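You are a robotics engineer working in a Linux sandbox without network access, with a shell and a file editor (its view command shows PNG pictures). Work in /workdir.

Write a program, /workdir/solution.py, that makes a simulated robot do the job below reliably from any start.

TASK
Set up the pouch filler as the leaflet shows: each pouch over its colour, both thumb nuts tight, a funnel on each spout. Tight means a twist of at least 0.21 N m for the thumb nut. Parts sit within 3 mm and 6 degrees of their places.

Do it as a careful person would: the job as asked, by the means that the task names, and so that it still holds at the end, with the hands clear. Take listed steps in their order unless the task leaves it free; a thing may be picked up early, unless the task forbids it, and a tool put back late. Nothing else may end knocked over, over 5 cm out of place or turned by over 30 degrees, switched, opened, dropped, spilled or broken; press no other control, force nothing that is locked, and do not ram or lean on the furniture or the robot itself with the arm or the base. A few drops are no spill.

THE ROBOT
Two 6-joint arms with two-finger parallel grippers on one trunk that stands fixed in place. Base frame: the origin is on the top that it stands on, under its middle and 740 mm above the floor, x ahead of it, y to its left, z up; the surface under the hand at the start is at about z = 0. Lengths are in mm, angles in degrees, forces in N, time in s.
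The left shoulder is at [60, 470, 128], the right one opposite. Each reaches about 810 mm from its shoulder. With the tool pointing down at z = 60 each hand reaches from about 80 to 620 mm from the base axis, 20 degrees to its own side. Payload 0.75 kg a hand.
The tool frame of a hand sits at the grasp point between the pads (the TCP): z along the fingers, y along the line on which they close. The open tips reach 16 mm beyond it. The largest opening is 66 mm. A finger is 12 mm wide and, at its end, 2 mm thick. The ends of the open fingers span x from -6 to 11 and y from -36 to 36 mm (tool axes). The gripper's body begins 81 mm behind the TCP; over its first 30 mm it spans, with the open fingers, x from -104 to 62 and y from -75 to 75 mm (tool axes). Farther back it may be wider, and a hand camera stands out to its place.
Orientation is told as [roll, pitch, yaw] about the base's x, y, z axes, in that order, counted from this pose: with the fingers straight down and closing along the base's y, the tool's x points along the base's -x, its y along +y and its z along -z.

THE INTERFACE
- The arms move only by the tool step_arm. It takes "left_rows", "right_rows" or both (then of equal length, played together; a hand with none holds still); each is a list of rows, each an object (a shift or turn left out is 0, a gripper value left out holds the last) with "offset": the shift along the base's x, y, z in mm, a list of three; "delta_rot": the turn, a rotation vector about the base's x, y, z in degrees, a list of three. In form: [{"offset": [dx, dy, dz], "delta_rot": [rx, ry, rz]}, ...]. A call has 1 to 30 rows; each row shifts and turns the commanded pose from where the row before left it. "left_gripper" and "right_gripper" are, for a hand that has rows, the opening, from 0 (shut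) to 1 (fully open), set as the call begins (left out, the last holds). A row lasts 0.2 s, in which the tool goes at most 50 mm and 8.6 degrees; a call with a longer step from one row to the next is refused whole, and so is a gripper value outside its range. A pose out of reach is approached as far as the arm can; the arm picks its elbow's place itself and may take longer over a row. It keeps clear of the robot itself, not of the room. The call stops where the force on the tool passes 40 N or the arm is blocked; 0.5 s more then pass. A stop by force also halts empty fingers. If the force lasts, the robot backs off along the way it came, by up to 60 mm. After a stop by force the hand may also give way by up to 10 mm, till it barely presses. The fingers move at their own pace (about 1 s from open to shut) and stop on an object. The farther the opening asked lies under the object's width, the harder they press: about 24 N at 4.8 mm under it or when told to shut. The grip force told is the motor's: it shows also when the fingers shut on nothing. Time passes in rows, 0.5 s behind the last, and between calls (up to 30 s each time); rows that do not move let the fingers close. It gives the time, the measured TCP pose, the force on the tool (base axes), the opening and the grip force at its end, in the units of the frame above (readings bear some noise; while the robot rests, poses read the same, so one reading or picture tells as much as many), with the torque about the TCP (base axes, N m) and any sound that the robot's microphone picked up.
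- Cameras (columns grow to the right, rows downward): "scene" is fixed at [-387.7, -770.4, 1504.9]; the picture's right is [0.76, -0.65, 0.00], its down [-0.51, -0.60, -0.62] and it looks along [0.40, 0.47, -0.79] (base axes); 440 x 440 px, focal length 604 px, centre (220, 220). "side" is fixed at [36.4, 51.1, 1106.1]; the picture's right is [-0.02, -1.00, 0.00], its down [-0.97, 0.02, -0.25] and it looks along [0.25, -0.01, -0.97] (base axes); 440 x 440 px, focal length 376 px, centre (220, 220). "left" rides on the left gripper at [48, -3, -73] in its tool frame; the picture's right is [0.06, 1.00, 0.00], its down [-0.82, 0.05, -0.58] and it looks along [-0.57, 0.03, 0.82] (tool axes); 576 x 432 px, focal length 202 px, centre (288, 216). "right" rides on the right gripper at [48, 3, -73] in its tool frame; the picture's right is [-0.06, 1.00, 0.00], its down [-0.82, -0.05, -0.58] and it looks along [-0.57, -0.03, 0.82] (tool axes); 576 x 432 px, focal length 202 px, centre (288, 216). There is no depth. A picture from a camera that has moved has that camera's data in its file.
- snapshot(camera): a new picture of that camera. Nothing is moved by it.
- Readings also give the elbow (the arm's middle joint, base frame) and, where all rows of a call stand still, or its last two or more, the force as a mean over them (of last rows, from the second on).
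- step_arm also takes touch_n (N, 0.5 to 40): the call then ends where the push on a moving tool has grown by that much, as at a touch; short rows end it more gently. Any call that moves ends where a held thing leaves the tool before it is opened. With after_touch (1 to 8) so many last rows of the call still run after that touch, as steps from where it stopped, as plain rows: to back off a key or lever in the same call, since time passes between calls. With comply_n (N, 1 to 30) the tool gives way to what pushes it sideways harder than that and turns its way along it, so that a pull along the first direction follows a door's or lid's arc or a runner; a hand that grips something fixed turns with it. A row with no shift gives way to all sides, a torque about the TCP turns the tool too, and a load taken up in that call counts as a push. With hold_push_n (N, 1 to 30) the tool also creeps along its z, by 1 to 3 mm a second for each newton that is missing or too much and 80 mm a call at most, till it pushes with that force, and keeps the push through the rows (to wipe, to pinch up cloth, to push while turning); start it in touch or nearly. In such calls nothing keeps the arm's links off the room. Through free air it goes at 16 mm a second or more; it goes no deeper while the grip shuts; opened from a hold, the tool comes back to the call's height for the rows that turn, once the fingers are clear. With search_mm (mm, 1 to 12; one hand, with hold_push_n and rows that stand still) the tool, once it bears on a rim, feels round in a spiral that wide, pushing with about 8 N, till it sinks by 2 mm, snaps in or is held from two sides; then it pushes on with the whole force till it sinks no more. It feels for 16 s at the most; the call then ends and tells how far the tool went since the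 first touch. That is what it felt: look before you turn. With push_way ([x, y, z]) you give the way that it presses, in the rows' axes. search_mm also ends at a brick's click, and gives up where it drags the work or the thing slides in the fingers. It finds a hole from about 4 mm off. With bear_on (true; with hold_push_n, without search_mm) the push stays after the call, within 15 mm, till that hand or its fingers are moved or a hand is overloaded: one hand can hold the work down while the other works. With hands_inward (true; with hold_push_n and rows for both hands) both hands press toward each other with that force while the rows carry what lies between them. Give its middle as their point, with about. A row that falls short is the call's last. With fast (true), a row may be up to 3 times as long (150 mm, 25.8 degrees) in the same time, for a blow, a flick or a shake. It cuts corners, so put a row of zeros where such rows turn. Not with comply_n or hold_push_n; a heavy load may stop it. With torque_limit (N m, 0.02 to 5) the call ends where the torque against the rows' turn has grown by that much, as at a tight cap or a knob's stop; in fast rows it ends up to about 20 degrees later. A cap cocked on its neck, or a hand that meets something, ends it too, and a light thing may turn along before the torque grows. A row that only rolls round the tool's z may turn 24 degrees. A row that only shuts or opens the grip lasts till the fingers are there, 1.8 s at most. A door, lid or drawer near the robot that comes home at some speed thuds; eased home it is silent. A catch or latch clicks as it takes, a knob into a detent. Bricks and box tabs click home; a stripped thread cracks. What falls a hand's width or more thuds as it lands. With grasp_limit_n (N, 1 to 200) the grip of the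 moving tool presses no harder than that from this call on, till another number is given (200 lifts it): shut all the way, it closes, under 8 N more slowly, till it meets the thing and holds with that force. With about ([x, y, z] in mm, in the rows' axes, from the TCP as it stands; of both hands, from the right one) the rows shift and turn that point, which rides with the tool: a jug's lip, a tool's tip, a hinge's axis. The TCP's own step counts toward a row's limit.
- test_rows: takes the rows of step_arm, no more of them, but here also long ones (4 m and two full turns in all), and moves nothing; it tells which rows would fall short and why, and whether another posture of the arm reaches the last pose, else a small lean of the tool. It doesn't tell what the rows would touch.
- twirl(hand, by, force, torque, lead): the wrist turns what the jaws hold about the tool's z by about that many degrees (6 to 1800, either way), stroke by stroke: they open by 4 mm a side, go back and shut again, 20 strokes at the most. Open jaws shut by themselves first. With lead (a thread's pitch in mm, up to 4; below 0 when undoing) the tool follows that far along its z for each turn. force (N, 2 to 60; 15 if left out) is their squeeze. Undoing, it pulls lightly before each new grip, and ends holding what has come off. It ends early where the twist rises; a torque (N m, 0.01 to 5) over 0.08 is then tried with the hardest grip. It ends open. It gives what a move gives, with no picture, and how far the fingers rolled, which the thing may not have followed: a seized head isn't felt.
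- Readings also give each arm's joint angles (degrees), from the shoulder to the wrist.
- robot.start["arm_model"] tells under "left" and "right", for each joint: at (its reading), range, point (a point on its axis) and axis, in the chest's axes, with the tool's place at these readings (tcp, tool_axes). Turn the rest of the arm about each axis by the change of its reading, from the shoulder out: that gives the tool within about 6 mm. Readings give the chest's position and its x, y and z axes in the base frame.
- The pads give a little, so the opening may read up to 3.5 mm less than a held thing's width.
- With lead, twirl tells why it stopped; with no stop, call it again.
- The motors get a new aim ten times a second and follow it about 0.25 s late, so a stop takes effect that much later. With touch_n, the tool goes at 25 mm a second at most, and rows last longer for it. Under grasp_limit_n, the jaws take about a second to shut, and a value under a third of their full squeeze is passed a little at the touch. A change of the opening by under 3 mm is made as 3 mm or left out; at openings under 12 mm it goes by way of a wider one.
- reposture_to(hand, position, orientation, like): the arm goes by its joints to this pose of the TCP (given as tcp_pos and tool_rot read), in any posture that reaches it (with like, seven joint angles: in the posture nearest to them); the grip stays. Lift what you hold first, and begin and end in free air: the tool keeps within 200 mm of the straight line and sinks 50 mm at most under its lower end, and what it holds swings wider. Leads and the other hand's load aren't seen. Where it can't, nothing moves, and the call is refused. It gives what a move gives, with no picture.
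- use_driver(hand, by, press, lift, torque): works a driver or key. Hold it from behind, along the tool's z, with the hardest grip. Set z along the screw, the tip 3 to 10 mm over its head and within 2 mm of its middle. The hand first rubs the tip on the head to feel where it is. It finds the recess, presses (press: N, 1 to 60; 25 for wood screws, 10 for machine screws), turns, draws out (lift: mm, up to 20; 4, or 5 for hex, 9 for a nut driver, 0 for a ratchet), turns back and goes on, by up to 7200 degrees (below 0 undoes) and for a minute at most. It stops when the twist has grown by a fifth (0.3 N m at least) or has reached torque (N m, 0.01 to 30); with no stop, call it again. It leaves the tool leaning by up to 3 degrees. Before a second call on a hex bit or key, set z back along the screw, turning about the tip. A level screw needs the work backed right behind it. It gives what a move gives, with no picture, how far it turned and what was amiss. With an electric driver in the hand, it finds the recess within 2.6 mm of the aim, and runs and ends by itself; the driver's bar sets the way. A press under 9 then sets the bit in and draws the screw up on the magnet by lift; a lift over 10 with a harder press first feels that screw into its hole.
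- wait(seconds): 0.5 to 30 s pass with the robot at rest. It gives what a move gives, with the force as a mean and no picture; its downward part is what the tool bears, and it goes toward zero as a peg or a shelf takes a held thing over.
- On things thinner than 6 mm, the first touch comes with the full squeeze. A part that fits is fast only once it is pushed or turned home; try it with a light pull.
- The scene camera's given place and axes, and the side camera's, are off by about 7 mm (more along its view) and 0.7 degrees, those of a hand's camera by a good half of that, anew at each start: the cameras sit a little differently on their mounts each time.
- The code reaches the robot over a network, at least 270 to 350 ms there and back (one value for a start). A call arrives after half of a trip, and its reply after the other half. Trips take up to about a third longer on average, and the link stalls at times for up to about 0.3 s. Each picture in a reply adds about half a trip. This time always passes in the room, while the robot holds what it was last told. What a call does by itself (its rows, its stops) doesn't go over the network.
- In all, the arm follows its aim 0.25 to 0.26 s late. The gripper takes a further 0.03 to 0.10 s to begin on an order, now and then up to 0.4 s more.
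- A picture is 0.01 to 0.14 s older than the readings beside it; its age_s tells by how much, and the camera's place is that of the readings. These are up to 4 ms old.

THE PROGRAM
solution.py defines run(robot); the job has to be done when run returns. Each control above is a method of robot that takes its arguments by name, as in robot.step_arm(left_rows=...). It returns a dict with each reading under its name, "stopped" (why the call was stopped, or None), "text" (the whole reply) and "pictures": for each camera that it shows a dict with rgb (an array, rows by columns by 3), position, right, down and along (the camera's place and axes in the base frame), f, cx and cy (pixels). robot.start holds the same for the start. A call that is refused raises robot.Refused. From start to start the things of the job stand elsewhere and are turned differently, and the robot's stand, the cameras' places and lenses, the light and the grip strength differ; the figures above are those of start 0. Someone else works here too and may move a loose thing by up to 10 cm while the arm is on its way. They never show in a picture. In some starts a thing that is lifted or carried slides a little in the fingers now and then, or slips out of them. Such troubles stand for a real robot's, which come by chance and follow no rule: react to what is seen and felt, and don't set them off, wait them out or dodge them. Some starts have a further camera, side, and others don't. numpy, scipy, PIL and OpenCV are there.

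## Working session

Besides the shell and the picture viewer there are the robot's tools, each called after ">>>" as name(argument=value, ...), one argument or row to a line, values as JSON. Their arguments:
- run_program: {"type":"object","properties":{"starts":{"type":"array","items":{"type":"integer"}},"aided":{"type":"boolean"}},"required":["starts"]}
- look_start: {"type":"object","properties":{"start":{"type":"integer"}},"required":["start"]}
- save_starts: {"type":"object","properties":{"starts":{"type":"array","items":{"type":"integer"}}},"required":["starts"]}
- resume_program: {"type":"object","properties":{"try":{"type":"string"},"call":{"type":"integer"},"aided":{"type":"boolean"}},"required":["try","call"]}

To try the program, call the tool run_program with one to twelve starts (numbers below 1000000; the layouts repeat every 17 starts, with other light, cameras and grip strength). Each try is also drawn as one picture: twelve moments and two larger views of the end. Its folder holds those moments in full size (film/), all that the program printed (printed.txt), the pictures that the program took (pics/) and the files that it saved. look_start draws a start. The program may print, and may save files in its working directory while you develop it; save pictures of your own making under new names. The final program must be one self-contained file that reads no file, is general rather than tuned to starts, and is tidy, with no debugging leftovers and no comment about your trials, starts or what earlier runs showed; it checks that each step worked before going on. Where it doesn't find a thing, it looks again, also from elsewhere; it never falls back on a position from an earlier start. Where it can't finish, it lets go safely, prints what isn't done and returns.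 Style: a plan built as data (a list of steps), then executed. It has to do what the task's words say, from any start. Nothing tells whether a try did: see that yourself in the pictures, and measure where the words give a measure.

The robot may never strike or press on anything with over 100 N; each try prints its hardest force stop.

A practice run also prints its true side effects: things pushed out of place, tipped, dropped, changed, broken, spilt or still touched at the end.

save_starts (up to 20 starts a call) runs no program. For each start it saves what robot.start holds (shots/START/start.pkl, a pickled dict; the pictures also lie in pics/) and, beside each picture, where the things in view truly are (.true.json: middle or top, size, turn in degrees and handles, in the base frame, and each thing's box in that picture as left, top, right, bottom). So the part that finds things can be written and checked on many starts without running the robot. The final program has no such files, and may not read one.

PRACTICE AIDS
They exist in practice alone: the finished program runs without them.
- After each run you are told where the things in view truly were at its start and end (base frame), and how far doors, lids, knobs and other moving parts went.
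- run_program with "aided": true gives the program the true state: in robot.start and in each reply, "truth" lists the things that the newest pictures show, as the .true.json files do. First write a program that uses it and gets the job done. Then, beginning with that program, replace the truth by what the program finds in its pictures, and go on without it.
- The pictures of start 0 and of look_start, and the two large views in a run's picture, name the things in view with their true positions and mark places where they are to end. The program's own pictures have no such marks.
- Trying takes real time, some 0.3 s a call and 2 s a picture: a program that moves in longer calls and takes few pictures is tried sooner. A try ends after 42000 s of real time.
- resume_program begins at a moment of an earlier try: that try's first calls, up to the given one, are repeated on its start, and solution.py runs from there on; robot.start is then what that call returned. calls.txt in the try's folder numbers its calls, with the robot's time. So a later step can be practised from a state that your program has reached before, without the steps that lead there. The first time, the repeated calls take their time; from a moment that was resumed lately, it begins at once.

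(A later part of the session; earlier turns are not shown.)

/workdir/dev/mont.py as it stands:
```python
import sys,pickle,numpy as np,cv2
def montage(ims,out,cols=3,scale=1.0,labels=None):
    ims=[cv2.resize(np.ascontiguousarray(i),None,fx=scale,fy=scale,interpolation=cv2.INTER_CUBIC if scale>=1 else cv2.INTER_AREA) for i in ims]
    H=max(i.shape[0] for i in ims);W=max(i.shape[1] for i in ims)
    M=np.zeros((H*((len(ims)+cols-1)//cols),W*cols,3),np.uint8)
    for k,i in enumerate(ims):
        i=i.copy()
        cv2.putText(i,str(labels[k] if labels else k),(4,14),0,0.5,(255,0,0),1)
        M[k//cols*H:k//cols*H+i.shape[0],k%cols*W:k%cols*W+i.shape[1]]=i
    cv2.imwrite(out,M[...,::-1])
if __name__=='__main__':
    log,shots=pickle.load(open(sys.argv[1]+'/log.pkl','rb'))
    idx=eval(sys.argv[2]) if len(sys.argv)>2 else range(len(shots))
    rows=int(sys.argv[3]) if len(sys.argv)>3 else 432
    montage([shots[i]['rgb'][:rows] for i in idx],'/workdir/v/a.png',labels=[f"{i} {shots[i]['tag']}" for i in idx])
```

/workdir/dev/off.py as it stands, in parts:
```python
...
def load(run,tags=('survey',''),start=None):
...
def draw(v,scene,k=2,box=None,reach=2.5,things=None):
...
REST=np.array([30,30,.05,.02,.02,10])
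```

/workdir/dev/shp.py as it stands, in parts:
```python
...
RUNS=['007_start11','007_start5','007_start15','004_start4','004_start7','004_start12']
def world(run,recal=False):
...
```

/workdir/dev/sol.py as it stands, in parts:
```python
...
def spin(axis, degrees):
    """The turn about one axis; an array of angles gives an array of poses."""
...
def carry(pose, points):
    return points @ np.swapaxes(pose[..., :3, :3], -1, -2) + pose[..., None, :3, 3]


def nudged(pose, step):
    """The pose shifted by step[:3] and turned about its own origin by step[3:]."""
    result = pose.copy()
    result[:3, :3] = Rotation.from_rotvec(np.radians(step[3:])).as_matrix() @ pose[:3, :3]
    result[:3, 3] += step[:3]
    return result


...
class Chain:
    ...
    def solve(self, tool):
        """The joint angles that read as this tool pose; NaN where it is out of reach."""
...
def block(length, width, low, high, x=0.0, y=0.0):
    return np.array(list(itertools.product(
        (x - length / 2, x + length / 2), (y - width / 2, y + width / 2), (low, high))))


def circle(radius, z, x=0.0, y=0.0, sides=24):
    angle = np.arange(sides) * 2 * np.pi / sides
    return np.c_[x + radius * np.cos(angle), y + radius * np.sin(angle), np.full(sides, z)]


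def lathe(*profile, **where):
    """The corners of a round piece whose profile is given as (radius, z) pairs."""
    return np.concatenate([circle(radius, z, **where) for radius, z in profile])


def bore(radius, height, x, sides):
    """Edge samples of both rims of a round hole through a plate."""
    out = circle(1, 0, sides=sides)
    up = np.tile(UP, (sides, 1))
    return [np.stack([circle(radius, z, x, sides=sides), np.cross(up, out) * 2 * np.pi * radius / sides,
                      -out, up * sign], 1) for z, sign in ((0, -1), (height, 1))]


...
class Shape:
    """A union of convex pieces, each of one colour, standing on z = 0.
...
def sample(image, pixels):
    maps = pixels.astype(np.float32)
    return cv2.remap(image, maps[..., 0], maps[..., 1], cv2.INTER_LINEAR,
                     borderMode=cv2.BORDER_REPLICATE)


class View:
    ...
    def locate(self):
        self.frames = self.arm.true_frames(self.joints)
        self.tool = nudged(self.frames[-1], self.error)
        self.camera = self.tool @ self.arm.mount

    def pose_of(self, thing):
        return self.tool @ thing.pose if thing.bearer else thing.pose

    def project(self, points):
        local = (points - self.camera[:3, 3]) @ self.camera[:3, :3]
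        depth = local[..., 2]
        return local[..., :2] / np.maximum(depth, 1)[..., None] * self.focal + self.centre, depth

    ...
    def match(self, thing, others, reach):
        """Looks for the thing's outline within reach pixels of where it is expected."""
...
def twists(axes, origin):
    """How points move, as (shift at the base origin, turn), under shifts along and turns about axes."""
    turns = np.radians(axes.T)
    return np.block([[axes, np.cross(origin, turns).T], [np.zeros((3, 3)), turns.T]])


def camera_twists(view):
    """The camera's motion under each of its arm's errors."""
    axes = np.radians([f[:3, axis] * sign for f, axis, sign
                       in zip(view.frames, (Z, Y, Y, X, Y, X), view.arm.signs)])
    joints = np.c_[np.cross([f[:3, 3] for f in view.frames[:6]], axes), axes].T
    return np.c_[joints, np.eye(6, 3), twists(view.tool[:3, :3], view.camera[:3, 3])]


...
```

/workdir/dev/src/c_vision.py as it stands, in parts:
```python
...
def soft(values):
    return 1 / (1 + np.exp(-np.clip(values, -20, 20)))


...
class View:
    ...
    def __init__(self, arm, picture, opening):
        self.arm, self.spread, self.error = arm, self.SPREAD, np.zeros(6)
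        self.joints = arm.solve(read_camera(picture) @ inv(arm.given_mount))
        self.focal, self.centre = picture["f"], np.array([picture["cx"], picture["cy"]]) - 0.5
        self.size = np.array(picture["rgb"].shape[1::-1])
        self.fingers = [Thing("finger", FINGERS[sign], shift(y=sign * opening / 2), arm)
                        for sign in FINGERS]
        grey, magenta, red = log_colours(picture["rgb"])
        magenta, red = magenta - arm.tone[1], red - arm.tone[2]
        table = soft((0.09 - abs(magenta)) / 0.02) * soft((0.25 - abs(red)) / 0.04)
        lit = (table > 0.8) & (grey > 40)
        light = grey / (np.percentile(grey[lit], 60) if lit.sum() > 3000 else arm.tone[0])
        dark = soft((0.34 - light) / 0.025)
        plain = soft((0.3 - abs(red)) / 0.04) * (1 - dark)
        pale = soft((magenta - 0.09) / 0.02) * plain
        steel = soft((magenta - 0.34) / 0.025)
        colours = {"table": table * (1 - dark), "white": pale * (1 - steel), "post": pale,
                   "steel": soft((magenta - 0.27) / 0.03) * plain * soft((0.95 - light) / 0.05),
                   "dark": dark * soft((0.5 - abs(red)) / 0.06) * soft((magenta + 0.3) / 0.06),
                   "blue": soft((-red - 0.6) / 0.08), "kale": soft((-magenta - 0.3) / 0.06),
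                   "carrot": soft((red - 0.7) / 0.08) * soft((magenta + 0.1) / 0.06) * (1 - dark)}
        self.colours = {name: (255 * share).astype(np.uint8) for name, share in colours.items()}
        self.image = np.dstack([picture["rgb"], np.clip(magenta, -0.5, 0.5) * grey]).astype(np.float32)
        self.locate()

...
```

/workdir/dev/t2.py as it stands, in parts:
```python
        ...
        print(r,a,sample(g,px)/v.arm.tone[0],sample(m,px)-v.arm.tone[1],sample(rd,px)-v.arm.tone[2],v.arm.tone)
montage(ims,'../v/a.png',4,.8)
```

View /workdir/v/a.png

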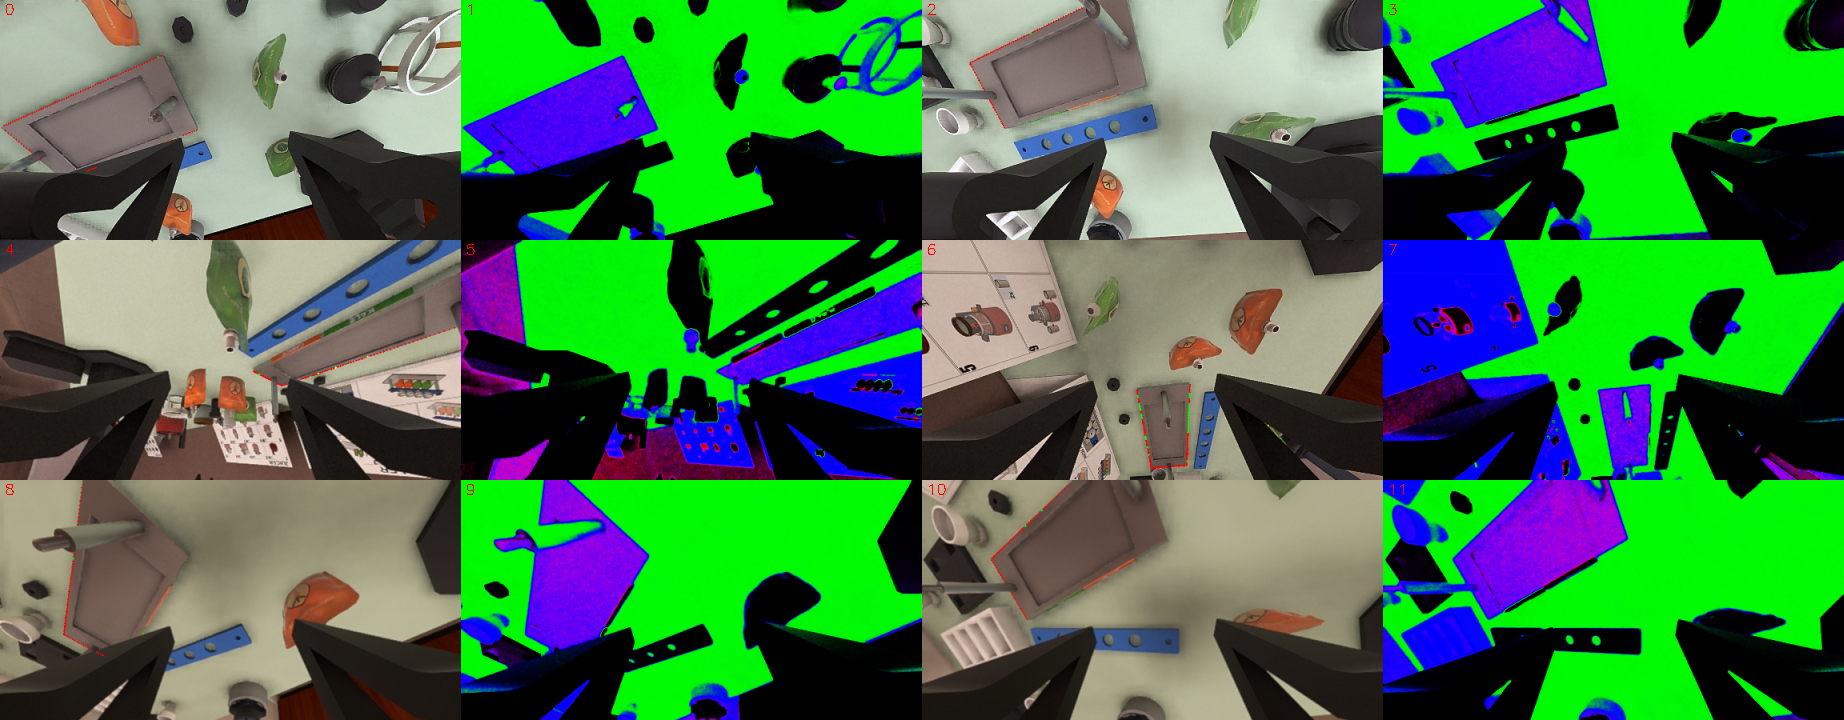

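```bash
cd /workdir/dev; python3 - <<'E'
s=open('src/c_vision.py').read()
a=s.index("        plain = soft("); b=s.index('                   "dark": dark')
s=s[:a]+'''        colours = {"table": table * (1 - dark),
                   "pale": soft((magenta - 0.08) / 0.018) * soft((0.33 - abs(red)) / 0.04) * (1 - dark),
'''+s[b:]
open('src/c_vision.py','w').write(s)
s=open('src/b_shapes.py').read()
for k in('"white"','"steel"','"post"'): s=s.replace(k,'"pale"')
open('src/b_shapes.py','w').write(s)
import pickle,cv2,numpy as np
from mont import montage
L={s:pickle.load(open(f'../runs/007_start{s}/log.pkl','rb'))[1] for s in (11,5,15)}
def crop(s,i,x,y,w,gam=1):
    im=L[s][i]['rgb'][max(0,y-w):y+w,x-w:x+w][::-1,::-1]; im=(255*(im/255)**gam).astype(np.uint8)
    return cv2.resize(im,None,fx=200/w,fy=200/w,interpolation=cv2.INTER_CUBIC)
montage([crop(15,25,348,65,55),crop(15,34,425,75,35),crop(5,29,45,160,45),crop(15,27,224,262,40),
 crop(11,33,294,150,28,.5),crop(11,34,290,168,30,.5),crop(11,35,286,170,30,.5),crop(5,24,298,185,40),
 crop(15,31,295,130,75),crop(15,30,280,100,80),crop(15,30,283,150,25),crop(15,31,292,180,22)],'../v/a.png',4)
E
```

```text
(no output)
```

View /workdir/v/a.png

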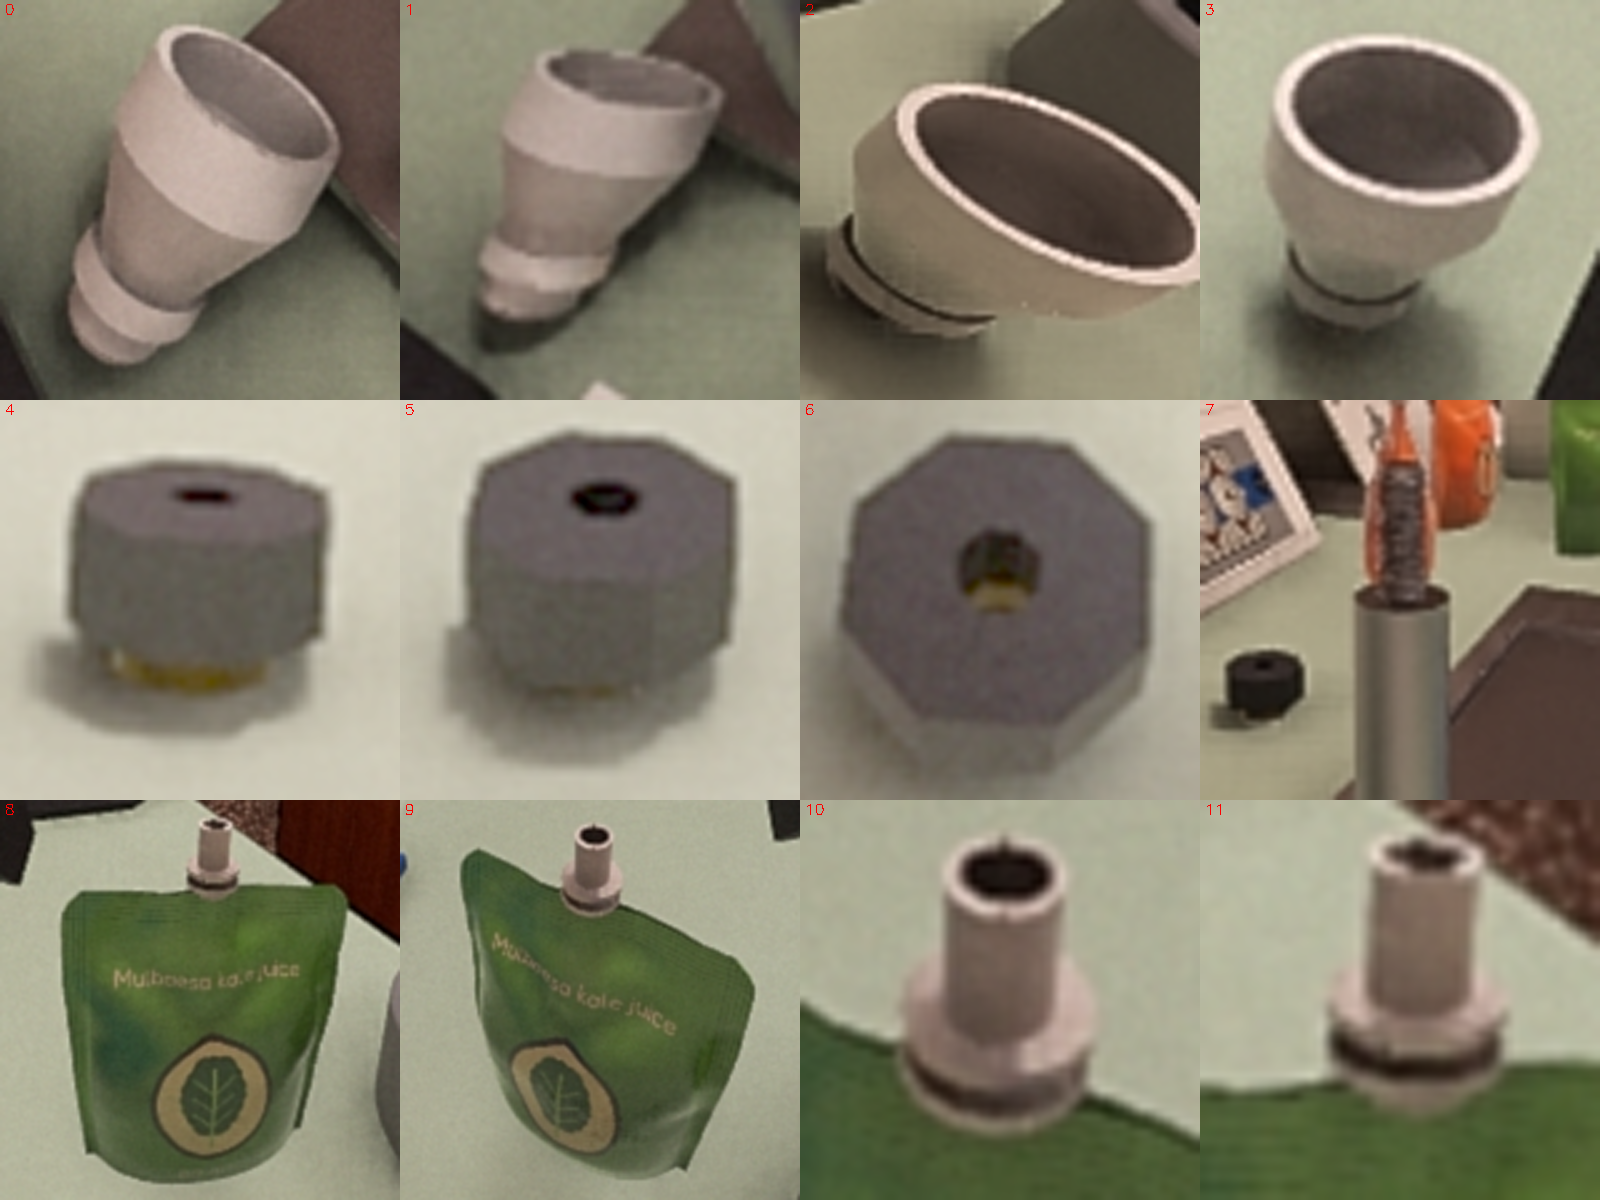

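```bash
cd /workdir/dev; cat > shp2.py <<'E'
from shp import *
import json
from scipy.spatial import cKDTree
P0=dict(sl=334.6,sw=130,sh=12,pr=8,ps=116,pt=141,str_=4,px=150,rl=236,rw=103,rh=40,bl=336,bw=44,bh=8.3,hp=57.1,hr=12.9,sr=5.5,bx=150,
 nr=15.2,n0=5,n1=19,fr=26,fh=56,f1=41,cr=13,c0=18,kr=15,k0=10,k1=16,tr=11,hl=135,hh=14,
 a0=41,b0=15,a1=43,b1=17,a2=44,b2=12,a3=44,b3=5,a4=43,b4=1,z4=95,gr=7.5,g0=98,g1=104,ur=4.8,u1=119,
 Ax=8.4,Ay=0,Az=14,Bx=-1,By=0,Bz=13,Ex=17,Ey=8.6,Dx=-22,Dy=7.5)
if os.path.exists('P.json'): P0.update(json.load(open('P.json')))
def spec(p):
    g=type('g',(),p); D={}
    D['stand']=dict(p=[('pale',block(g.sl,g.sw,0,g.sh))]+[('pale',lathe((r,a),(r,b),x=x,sides=12)) for x in(-g.px,g.px) for r,a,b in((g.pr,g.sh,g.ps),(g.str_,g.ps,g.pt))],trusted=lambda x,y,z:((z>g.sh-.01)&((abs(x)>165)|(abs(y)>60)))|(z>90))
    D['rack']=dict(p=[('pale',block(g.rl,g.rw,0,g.rh))],trusted=lambda x,y,z:z>25)
    D['bridge']=dict(p=[('blue',block(g.bl,g.bw,0,g.bh))],holes=sum([bore(g.hr,g.bh,x*g.hp,16) for x in(-1.5,-.5,.5,1.5)]+[bore(g.sr,g.bh,x,8) for x in(-g.bx,g.bx)],[]),trusted=(lambda x,y,z:z>1) if os.environ.get('TOP') else None)
    D['nut']=dict(p=[('dark',lathe((g.nr,g.n0),(g.nr,g.n1),sides=8))])
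    D['small funnel']=dict(p=[('pale',x) for x in(lathe((g.fr,g.fh),(g.fr,g.f1),(g.cr,g.c0)),lathe((g.kr,g.k0),(g.kr,g.k1)),lathe((g.tr,0),(g.tr,g.c0)))])
    D['holder']=dict(p=[('dark',block(g.hl,g.hl,0,g.hh))],trusted=lambda x,y,z:z>g.hh-1)
    t=np.r_[np.linspace(-1,1,9),np.linspace(1,-1,9)[1:-1]]; s=np.r_[np.ones(9),-np.ones(7)]
    R=[np.c_[a*t,b*s*(1-t*t)+0*t,np.full(16,z)] for z,a,b in((0,g.a0,g.b0),(25,g.a1,g.b1),(55,g.a2,g.b2),(80,g.a3,g.b3),(g.z4,g.a4,g.b4))]
    for c in('kale','carrot'): D[c+' pouch']=dict(p=[(c,np.concatenate(R)),('pale',lathe((g.gr,g.g0),(g.gr,g.g1),sides=16)),('pale',lathe((g.ur,g.g1),(g.ur,g.u1),sides=16))])
    for sg in(-1,1):
        A,B,E,Dd=np.array([(g.Ax,g.Ay,g.Az),(g.Bx,g.By,g.Bz),(g.Ex,g.Ey,-37),(g.Dx,g.Dy,-57)])
        D[sg]=dict(p=[('dark',np.array([A,B,E,Dd,B+(0,2,0),(12,25,-57),(-22,30,-57)])*(1,sg,1)),('dark',block(50,40,-70,-44,y=29)*(1,sg,1))],trusted=lambda x,y,z:(z>-30)&(abs(y)<8))
    return D
def build(p):
    D=spec(p); out={}
    keys=list(p); DP=[spec({**p,k:p[k]+1e-3}) for k in keys]
    for n,d in D.items():
        sh=Shape(*d['p'],holes=d.get('holes',()),trusted=d.get('trusted'))
        pts=[];der=[]
        for j,(c,co) in enumerate(d['p']):
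            dc=np.stack([(x[n]['p'][j][1]-co)/1e-3 for x in DP],-1); h=ConvexHull(co); N=h.equations[:,:3]
            for f,cs in enumerate(h.simplices):
                for k,o in enumerate(h.neighbors[f]):
                    if o>f and N[f]@N[o]<.99999:
                        a,b=np.delete(cs,k); m=int(norm(co[b]-co[a])/5)+1
                        for t in (np.arange(m)+.5)/m: pts.append(co[a]*(1-t)+co[b]*t); der.append(dc[a]*(1-t)+dc[b]*t)
        for j,hs in enumerate(d.get('holes',())):
            pts+=list(hs[:,0]); der+=list(np.stack([(x[n]['holes'][j][:,0]-hs[:,0])/1e-3 for x in DP],-1))
        sh.tree=cKDTree(pts); sh.der=np.array(der); out[n]=sh
    return out
def normal_eq(arms,V,S,SH,reach,K):
    for t in S:
        for n,s in SH.items():
            if isinstance(n,str) and n in t.name: t.shape=s
    for v in V:
        for f,sg in zip(v.fingers,(-1,1)): f.shape=SH[sg]
    good=[t for t in S if hasattr(t.shape,'tree') and t.t['tilt']==0]
    sp={**{t:REST*[1,1,1,1,1,3] for t in good},**{v:v.spread for v in V},**{a:a.SPREAD for a in arms.values()}}
    for t in good: t.error=np.r_[0,0,t.pose[2,3]-t.t['foot_top_z'][0],gap(spin(Z,np.degrees(np.arctan2(t.pose[1,0],t.pose[0,0]))),t.pose)[3:5],0]
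    ends=np.cumsum([len(s) for s in sp.values()]); W={o:np.arange(e-len(sp[o]),e) for o,e in zip(sp,ends)}; n=ends[-1]
    st=np.r_[np.concatenate(list(sp.values())).astype(float)**-2,np.zeros(K)]; H=np.diag(st); b=st*np.r_[np.concatenate([o.error for o in sp]),np.zeros(K)]; stat={}
    for v in V:
        for t in good+v.fingers:
            m=v.match(t,S,reach)
            if not m or not m.found.any(): continue
            m=Match(*[c[m.found] for c in m]); po=v.pose_of(t); px,dep=v.project(m.points); r=((px-m.pixels)*m.normals).sum(1)
            pull=np.c_[m.normals*v.focal,-((px-v.centre)*m.normals).sum(1)]@v.camera[:3,:3].T/dep[:,None]
            parts={v.arm:-camera_twists(v)*(np.arange(15)>=9*bool(t.bearer))}
            if not t.bearer: parts[t]=twists(np.eye(3),po[:3,3]); parts[v]=-twists(np.eye(3),v.tool[:3,3])
            d=t.shape.der[t.shape.tree.query(carry(inv(po),m.points))[1]]
            J=np.c_[np.c_[pull,np.cross(m.points,pull)]@np.hstack(list(parts.values())),np.einsum('ni,nik->nk',pull@po[:3,:3],d)]
            idx=np.r_[np.concatenate([W[o] for o in parts]),n+np.arange(K)]; w=m.weights/(max(.4,reach/4)**2+r*r)*(.15 if t.bearer else .3 if 'e pouch' in t.name or 't pouch' in t.name else 1)
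            H[np.ix_(idx,idx)]+=(J.T*w)@J; b[idx]+=(J.T*w)@r; stat.setdefault(t.name[-6:],[]).append(r)
    X_=np.linalg.solve(H[:n,:n],np.c_[H[:n,n:],b[:n]])
    def back(dk):
        s=-X_[:,-1]-X_[:,:-1]@dk
        for o in sp:
            if o in good: o.pose=nudged(o.pose,s[W[o]])
            else: o.error=o.error+s[W[o]]
        for v in V: v.locate()
    return H[n:,n:]-H[n:,:n]@X_[:,:-1],b[n:]-H[n:,:n]@X_[:,-1],back,stat
if __name__=='__main__':
    Ws=[]
    for r in RUNS:
        a,V,S=world(r)
        for v in V: v.image=v.image[:330].copy(); v.size=np.array([576,330]); v.colours={k:c[:330].copy() for k,c in v.colours.items()}
        Ws.append((a,V,S))
    p=dict(P0); K=len(p)
    for reach in eval(sys.argv[1]):
        SH=build(p); E=[normal_eq(*w,SH,reach,K) for w in Ws]
        H=sum(e[0] for e in E); b=sum(e[1] for e in E)
        dk=np.linalg.solve(H+np.eye(K)*.5,-b)
        for e in E: e[2](dk)
        p={k:float(v+d) for (k,v),d in zip(p.items(),dk)}
    print({k:round(v,2) for k,v in p.items()}); json.dump(p,open('P.json','w'))
    print({k:round(float(np.median(abs(np.concatenate(sum([e[3][k] for e in E],[]))))),2) for k in E[0][3]})
    for r,(a,V,S) in zip(RUNS,Ws):
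        for x in a.values(): print(x.error)
        pickle.dump(({h:x.error for h,x in a.items()},[v.error for v in V],[t.pose for t in S]),open(f'/workdir/runs/{r}/cal2.pkl','wb'))
    ims=[draw(Ws[w][1][i],Ws[w][2],2,(100,0,480,260)) for w,i in((2,31),(2,30),(1,24),(0,34),(1,29),(2,16))]
    montage(ims,'../v/a.png',2,1)
E
time python3 shp2.py "6,5,4,4,3,3,2,2"
```

```text
{'sl': 334.79, 'sw': 130.12, 'sh': 12.39, 'pr': 7.88, 'ps': 118.07, 'pt': 138.59, 'str_': 3.86, 'px': 150.2, 'rl': 235.48, 'rw': 102.9, 'rh': 38.65, 'bl': 335.95, 'bw': 43.91, 'bh': 8.59, 'hp': 57.03, 'hr': 12.95, 'sr': 5.46, 'bx': 150.02, 'nr': 15.22, 'n0': 4.48, 'n1': 17.62, 'fr': 26.3, 'fh': 54.61, 'f1': 38.16, 'cr': 13.15, 'c0': 17.91, 'kr': 15.82, 'k0': 7.73, 'k1': 19.24, 'tr': 11.19, 'hl': 134.64, 'hh': 12.03, 'a0': 38.18, 'b0': 16.18, 'a1': 40.67, 'b1': 17.97, 'a2': 43.6, 'b2': 13.32, 'a3': 44.97, 'b3': 4.91, 'a4': 42.5, 'b4': 1.24, 'z4': 96.59, 'gr': 7.91, 'g0': 100.05, 'g1': 104.9, 'ur': 4.56, 'u1': 116.56, 'Ax': 6.3, 'Ay': 2.96, 'Az': 23.83, 'Bx': -2.38, 'By': 0.75, 'Bz': 18.09, 'Ex': 20.11, 'Ey': 1.79, 'Dx': -24.72, 'Dy': 5.66}
{' stand': 0.15, 'h rack': 0.1, 'bridge': 0.16, 'funnel': 0.32, ' pouch': 0.37, 'mb nut': 0.16, 'holder': 0.1, 'finger': 0.27}
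[ 0.5  -0.23 -0.44 -0.62 -0.31  1.55 -0.78  0.1  -3.63  5.72  2.63 -7.13  0.15  0.29  0.85]
[-0.93 -0.01 -0.14  1.75  1.96 -6.5   0.78 -0.1  -1.17 -3.49 -3.24  2.28 -0.29  0.15 -0.2 ]
[ 0.22 -0.19 -0.02 -1.28  0.13 -3.28  0.56 -2.01 -2.4   0.93 -2.32 -1.9   0.07  0.26 -0.58]
[ 1.24  0.18 -0.08 -3.25 -0.78  1.46 -0.56  2.01 -1.56  0.33 -1.37 -0.49  0.16 -0.1  -0.91]
[ 0.15 -0.17  0.07 -1.5   0.08  0.62 -0.03  0.91 -1.28 -5.28  1.89  5.3   0.08 -0.19 -0.26]
[ 0.09 -0.07  0.03  1.23 -1.9   0.43  0.03 -0.91 -1.91 -5.36 -2.03  9.05 -0.23 -0.37 -0.26]
[-0.3  -0.01 -0.18  0.59  1.85 -1.56  0.82 -1.36 -1.59 -9.22 -0.88  7.78 -0.14  0.02  0.01]
[ 1.2   0.11 -0.01 -3.44  0.69 -1.46 -0.82  1.36 -2.35 -0.68 -3.17 -4.42  0.26 -0.05  0.16]
[ 0.39 -0.07  0.24 -2.96  0.51  0.8   0.45 -1.54 -1.05  1.07 -4.33  2.41  0.19  0.05 -0.58]
[ 1.21  0.5   0.1  -2.25 -2.05  0.03 -0.45  1.53  0.78 -4.16 -1.72 10.57 -0.28  0.45  0.02]
[ 0.87  0.14 -0.06 -3.09 -0.76 -1.85 -1.22  0.87 -1.67 -5.1  -0.05  3.32 -0.13  0.22 -0.54]
[-1.35 -0.16 -0.38  4.64 -0.63 -2.47  1.22 -0.87 -2.4   0.84 -0.71 -4.37  0.08  0.2  -0.06]
real	1m5.123s
user	1m58.941s
sys	0m1.628s
```

View /workdir/v/a.png

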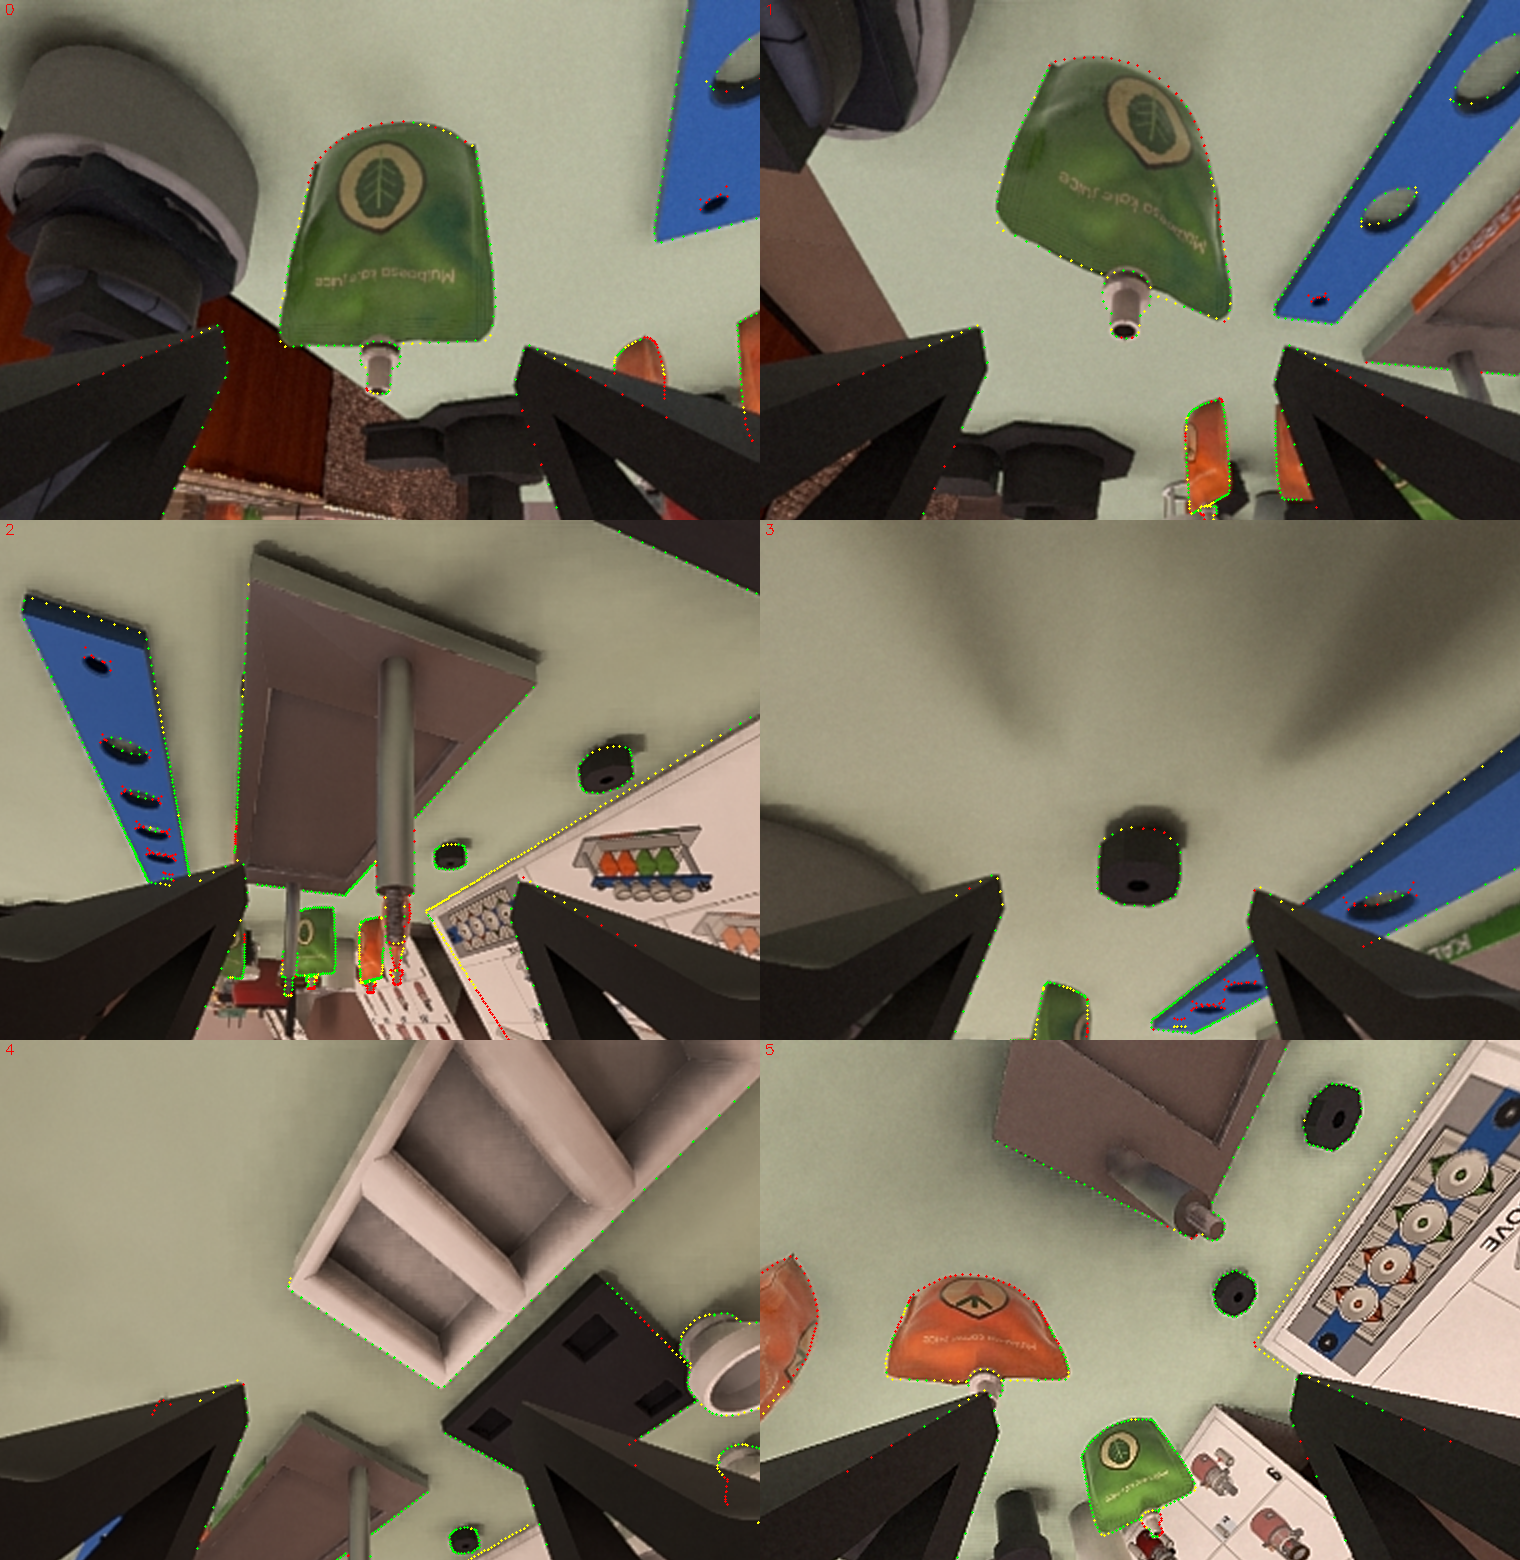

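```bash
cd /workdir/dev; python3 - <<'E'
import json
p=json.load(open('P.json'))
for k in 'sh ps pt rh bh n0 n1 fh f1 c0 k0 k1 hh z4 g0 g1 u1'.split(): p[k]+=1.5
p.update(Ax=8.4,Ay=0,Az=15,Bx=-1,By=0,Bz=14,Ex=19,Ey=6,Dx=-23,Dy=7,bh=10)
json.dump(p,open('P.json','w'))
s=open('shp2.py').read()
s=s.replace("holes=sum([bore(g.hr,g.bh,x*g.hp,16) for x in(-1.5,-.5,.5,1.5)]+[bore(g.sr,g.bh,x,8) for x in(-g.bx,g.bx)],[])","holes=[bore(g.hr,g.bh,x*g.hp,16)[1] for x in(-1.5,-.5,.5,1.5)]+[bore(g.sr,g.bh,x,8)[1] for x in(-g.bx,g.bx)]")
s=s.replace("dk=np.linalg.solve(H+np.eye(K)*.5,-b)","dk=np.linalg.solve(H+np.diag([1e7 if k in('bh',) else .5 for k in p]),-b)")
s=s.replace("        a,V,S=world(r)\n","        a,V,S=world(r); nV=len(V)\n        G=[v for v in load(r,None)[1] if v.tag.startswith('g')]\n        for v in G:\n            v.arm=a[v.arm.name]; v.locate()\n            for f in v.fingers: f.bearer=v.arm\n        V+=G*1\n")
s=s.replace("[v.error for v in V],[t.pose","[v.error for v in V if not v.tag.startswith('g')],[t.pose")
s=s.replace("(.15 if t.bearer else","((1 if v.tag.startswith('g') else .1) if t.bearer else")
s=s.replace("    ims=[draw(Ws[w][1][i],Ws[w][2],2,(100,0,480,260)) for w,i in((2,31),(2,30),(1,24),(0,34),(1,29),(2,16))]\n    montage(ims,'../v/a.png',2,1)","    ims=[draw(Ws[w][1][i],Ws[w][2],3,(180,140,420,290),things=Ws[w][1][i].fingers) for w,i in((3,-1),(3,-4),(3,-7),(4,-1),(5,-3),(0,3))]\n    montage(ims,'../v/a.png',2,1)")
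open('shp2.py','w').write(s)
E
TOP=1 python3 shp2.py "6,5,4,4,3,3,2,2,2,2"
```

```text
{'sl': 334.85, 'sw': 130.13, 'sh': 13.96, 'pr': 7.89, 'ps': 119.74, 'pt': 140.37, 'str_': 3.85, 'px': 150.11, 'rl': 235.67, 'rw': 102.96, 'rh': 40.35, 'bl': 336.27, 'bw': 44.05, 'bh': 10.0, 'hp': 56.99, 'hr': 12.64, 'sr': 5.1, 'bx': 149.94, 'nr': 15.22, 'n0': 6.05, 'n1': 19.16, 'fr': 26.31, 'fh': 56.3, 'f1': 39.84, 'cr': 3.16, 'c0': 30.89, 'kr': 15.92, 'k0': 9.52, 'k1': 27.38, 'tr': 9.9, 'hl': 134.71, 'hh': 13.63, 'a0': 37.77, 'b0': 14.89, 'a1': 40.6, 'b1': 18.66, 'a2': 43.44, 'b2': 13.58, 'a3': 44.9, 'b3': 4.91, 'a4': 42.97, 'b4': 1.36, 'z4': 98.02, 'gr': 7.92, 'g0': 101.68, 'g1': 106.43, 'ur': 4.53, 'u1': 118.08, 'Ax': 8.84, 'Ay': 0.61, 'Az': 17.8, 'Bx': -1.29, 'By': -0.05, 'Bz': 15.89, 'Ex': 18.87, 'Ey': 4.65, 'Dx': -27.67, 'Dy': 7.32}
{' stand': 0.15, 'h rack': 0.1, 'bridge': 0.11, 'funnel': 0.31, ' pouch': 0.37, 'mb nut': 0.16, 'holder': 0.1, 'finger': 0.25}
[ 0.5  -0.14 -0.45 -0.65 -0.36  1.24 -0.78  0.4  -1.39  5.7   2.17 -7.18  0.12  0.3   0.53]
[-0.93  0.14 -0.26  1.74  1.96 -6.5   0.78 -0.4   1.23 -3.45 -3.21  2.36 -0.28  0.15 -0.2 ]
[ 0.23 -0.12 -0.04 -1.31  0.1  -2.82  0.54 -2.04 -0.28  0.97 -1.68 -1.82  0.08  0.28 -0.12]
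[ 1.2   0.23 -0.15 -3.25 -0.74  1.68 -0.54  2.04  0.08  0.25 -1.71 -0.68  0.16 -0.08 -1.16]
[ 0.14 -0.12  0.06 -1.51  0.05  0.55 -0.03  0.94  1.   -5.23  1.75  5.51  0.07 -0.18 -0.35]
[ 0.09  0.06 -0.09  1.22 -1.87  0.43  0.03 -0.94  0.05 -5.21 -2.06  8.92 -0.23 -0.38 -0.26]
[-0.31  0.12 -0.3   0.59  1.9  -1.47  0.83 -1.33  0.19 -9.19 -0.77  7.64 -0.15  0.04  0.15]
[ 1.21  0.14 -0.02 -3.46  0.69 -1.38 -0.83  1.33 -0.63 -0.64 -3.2  -4.5   0.27 -0.07  0.15]
[ 0.42 -0.08  0.28 -2.97  0.52  1.38  0.42 -1.8   0.66  1.14 -3.56  2.18  0.18  0.05 -0.02]
[ 1.18  0.51  0.06 -2.19 -2.    0.1  -0.42  1.8   1.94 -4.29 -1.9  10.03 -0.32  0.46 -0.07]
[ 0.86  0.25 -0.13 -3.06 -0.76 -1.31 -1.23  0.99  0.5  -5.02  0.71  3.13 -0.09  0.22 -0.01]
[-1.38 -0.09 -0.4   4.67 -0.64 -2.36  1.23 -0.99 -0.16  0.78 -0.92 -4.31  0.09  0.22 -0.22]
```

View /workdir/v/a.png

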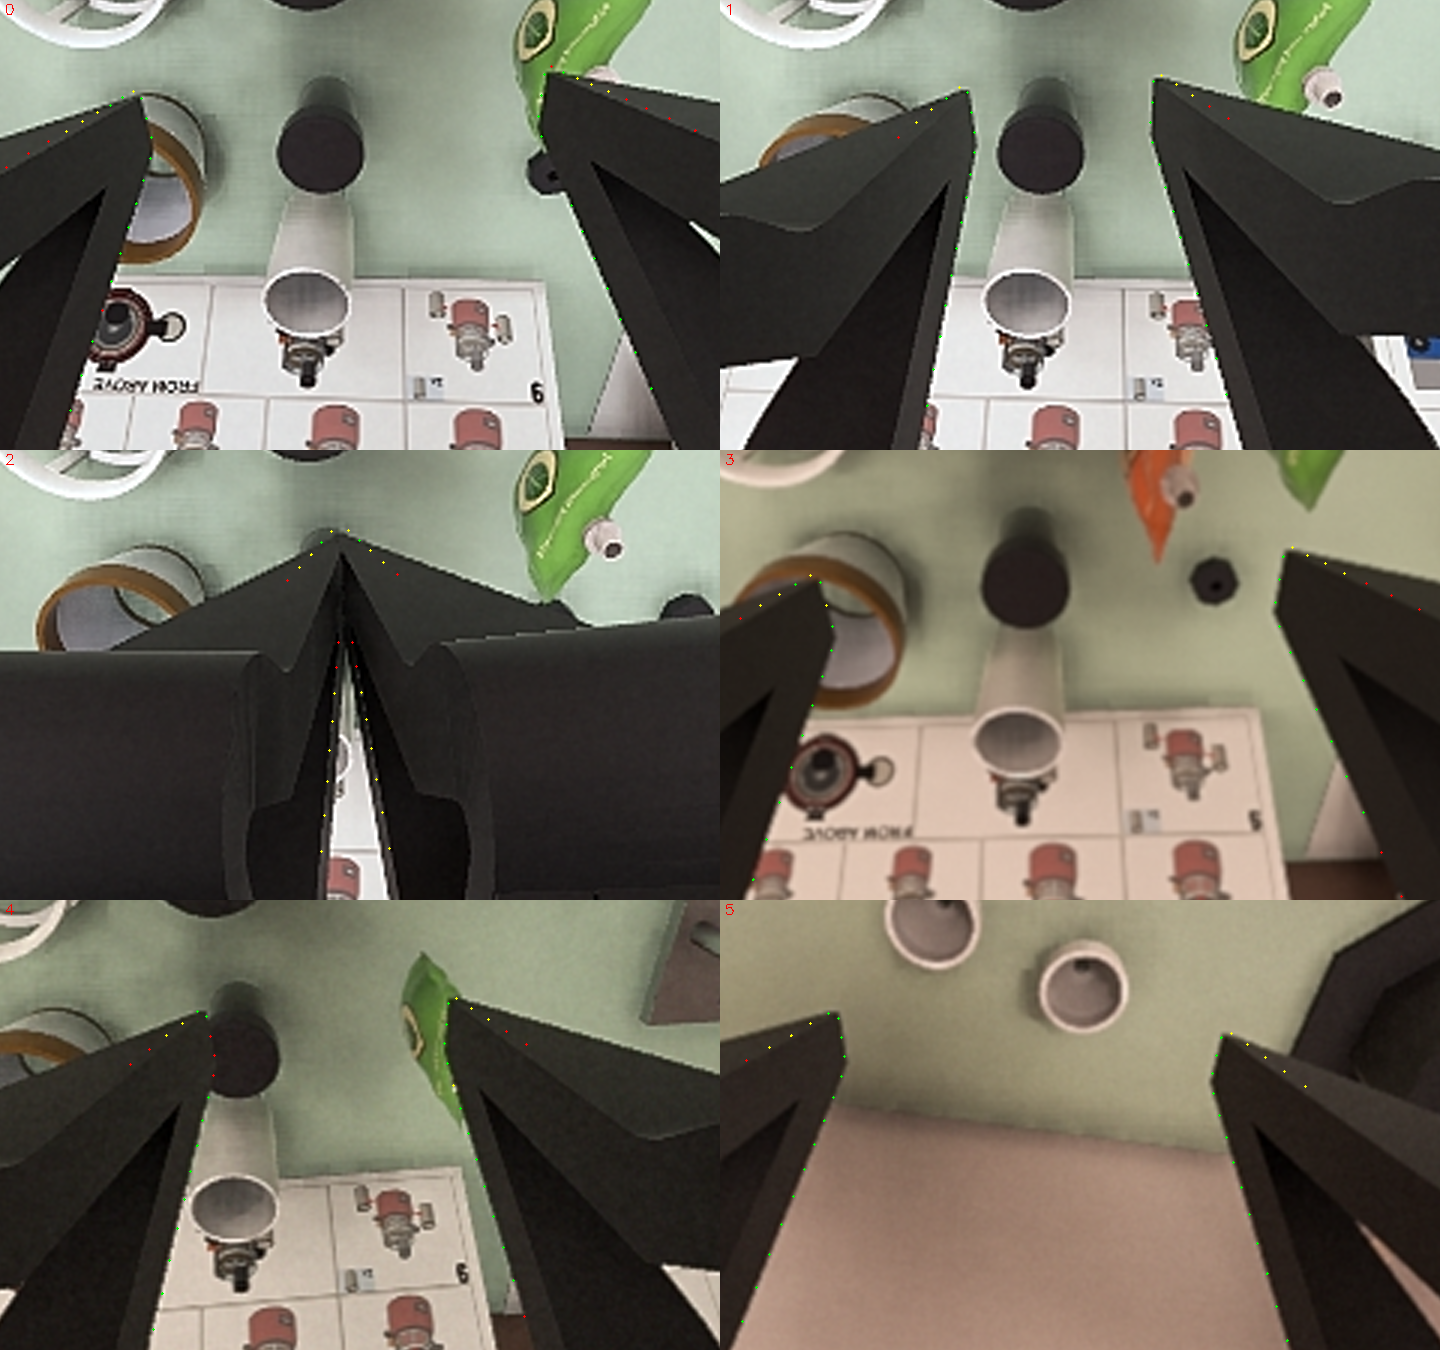

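```bash
cd /workdir/dev; python3 - <<'E'
import json
p=json.load(open('P.json'))
p.update(cr=13.5,c0=18,k1=17,k0=10,kr=15.8,tr=11.2,f1=40,Fx=18,Fy=9,Ax=8.6,Ay=0.3,Az=16.5); p.pop('Ex');p.pop('Ey')
json.dump(p,open('P.json','w'))
s=open('shp2.py').read()
s=s.replace("Ex=17,Ey=8.6,","").replace("(g.Ex,g.Ey,-37)","(g.Fx,g.Fy,-37)").replace("B+(0,2,0),(12,25,-57),(-22,30,-57)]","B+(0,2,0),(-22,30,-57)]").replace("(z>-30)&(abs(y)<8)","(z>-25)&(abs(y)<9)")
s=s.replace("if k in('bh',)","if k in('bh','cr','c0','k1')")
open('shp2.py','w').write(s)
E
TOP=1 python3 shp2.py "5,4,4,3,3,2,2,2"; cp ../v/a.png ../v/b.png
cat > t3.py <<'E'
from shp import *
def rect(v,t,z,w,h,k=4):
    g=np.stack(np.meshgrid(np.arange(-w,w,1/k),np.arange(-h,h,1/k),[z*1.]),-1)[:,:,0]
    im=sample(v.image,v.project(carry(t.pose,g.reshape(-1,3)))[0].reshape(g.shape[0],-1,2))[...,:3]
    im=np.ascontiguousarray(np.clip((im-np.percentile(im,3))*255/(np.percentile(im,99)-np.percentile(im,3)),0,255).astype(np.uint8))
    for x in range(-w//10*10,w,10):
        for y in range(-h//10*10,h,10): cv2.circle(im,(int((x+w)*k),int((y+h)*k)),2 if x%50 or y%50 else 3,(255,0,0) if x%50 or y%50 else (0,0,255),-1)
    return im
a,V,S=world('007_start11'); st,rk=S[0],S[1]
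by={v.i:v for v in V}
for i in (26,27,28,0,12): print(i,carry(inv(st.pose if i in(26,0,12) else rk.pose),by[i].camera[None,:3,3]))
montage([rect(by[26],st,14,140,70,3),rect(by[0],st,14,140,70,3),rect(by[27],rk,40,140,70,3),rect(by[28],rk,40,140,70,3),rect(by[27],rk,4,140,70,3),rect(by[28],rk,4,140,70,3)],'../v/a.png',2)
E
python3 t3.py
```

```text
{'sl': 334.86, 'sw': 130.13, 'sh': 13.97, 'pr': 7.9, 'ps': 119.76, 'pt': 140.38, 'str_': 3.85, 'px': 150.12, 'rl': 235.68, 'rw': 102.97, 'rh': 40.35, 'bl': 336.28, 'bw': 44.05, 'bh': 10.0, 'hp': 56.99, 'hr': 12.64, 'sr': 5.1, 'bx': 149.94, 'nr': 15.22, 'n0': 6.06, 'n1': 19.17, 'fr': 26.32, 'fh': 56.3, 'f1': 40.0, 'cr': 13.5, 'c0': 18.0, 'kr': 15.77, 'k0': 9.27, 'k1': 17.0, 'tr': 9.91, 'hl': 134.72, 'hh': 13.64, 'a0': 37.77, 'b0': 14.88, 'a1': 40.61, 'b1': 18.75, 'a2': 43.44, 'b2': 13.53, 'a3': 44.9, 'b3': 4.91, 'a4': 42.99, 'b4': 1.31, 'z4': 98.04, 'gr': 7.92, 'g0': 101.64, 'g1': 106.44, 'ur': 4.53, 'u1': 118.09, 'Ax': 8.99, 'Ay': 0.26, 'Az': 16.71, 'Bx': -1.34, 'By': -0.02, 'Bz': 15.89, 'Dx': -27.56, 'Dy': 7.27, 'Fx': 9.39, 'Fy': 38.05}
{' stand': 0.15, 'h rack': 0.1, 'bridge': 0.11, 'funnel': 0.31, ' pouch': 0.37, 'mb nut': 0.16, 'holder': 0.1, 'finger': 0.24}
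[ 0.49 -0.14 -0.45 -0.65 -0.36  1.14 -0.78  0.4  -1.55  5.63  2.06 -7.35  0.13  0.3   0.44]
[-0.93  0.14 -0.28  1.74  1.97 -6.51  0.78 -0.4   0.88 -3.56 -3.21  2.09 -0.28  0.16 -0.19]
[ 0.23 -0.12 -0.03 -1.31  0.09 -2.92  0.53 -2.01 -0.15  0.91 -1.79 -1.74  0.08  0.28 -0.23]
[ 1.2   0.21 -0.12 -3.24 -0.76  1.44 -0.53  2.01  0.36  0.3  -1.39 -0.45  0.17 -0.08 -0.92]
[ 0.13 -0.12  0.06 -1.51  0.06  0.41 -0.02  0.95  0.94 -5.28  1.6   5.45  0.07 -0.18 -0.49]
[ 0.09  0.06 -0.11  1.22 -1.87  0.53  0.02 -0.95 -0.22 -5.26 -2.15  8.69 -0.23 -0.39 -0.37]
[-0.31  0.12 -0.29  0.59  1.89 -1.17  0.83 -1.31  0.47 -9.08 -0.46  7.89 -0.15  0.02  0.44]
[ 1.21  0.14 -0.01 -3.46  0.68 -1.37 -0.83  1.31 -0.52 -0.66 -3.21 -4.38  0.27 -0.06  0.14]
[ 0.42 -0.08  0.28 -2.97  0.51  1.45  0.42 -1.78  0.76  1.21 -3.47  2.24  0.18  0.05  0.05]
[ 1.18  0.51  0.05 -2.19 -2.    0.08 -0.42  1.78  1.88 -4.28 -1.87  9.98 -0.32  0.46 -0.05]
[ 0.86  0.24 -0.12 -3.06 -0.76 -1.25 -1.23  0.96  0.35 -5.06  0.79  2.99 -0.09  0.23  0.05]
[-1.38 -0.1  -0.41  4.67 -0.62 -2.37  1.23 -0.97 -0.35  0.73 -0.92 -4.44  0.09  0.22 -0.21]
26 [[-100.05  -50.62  179.08]]
27 [[-40.91  33.23 196.18]]
28 [[-35.37 -43.27 197.1 ]]
0 [[-155.11  -95.25  342.02]]
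12 [[135.56 -99.32 335.51]]
```

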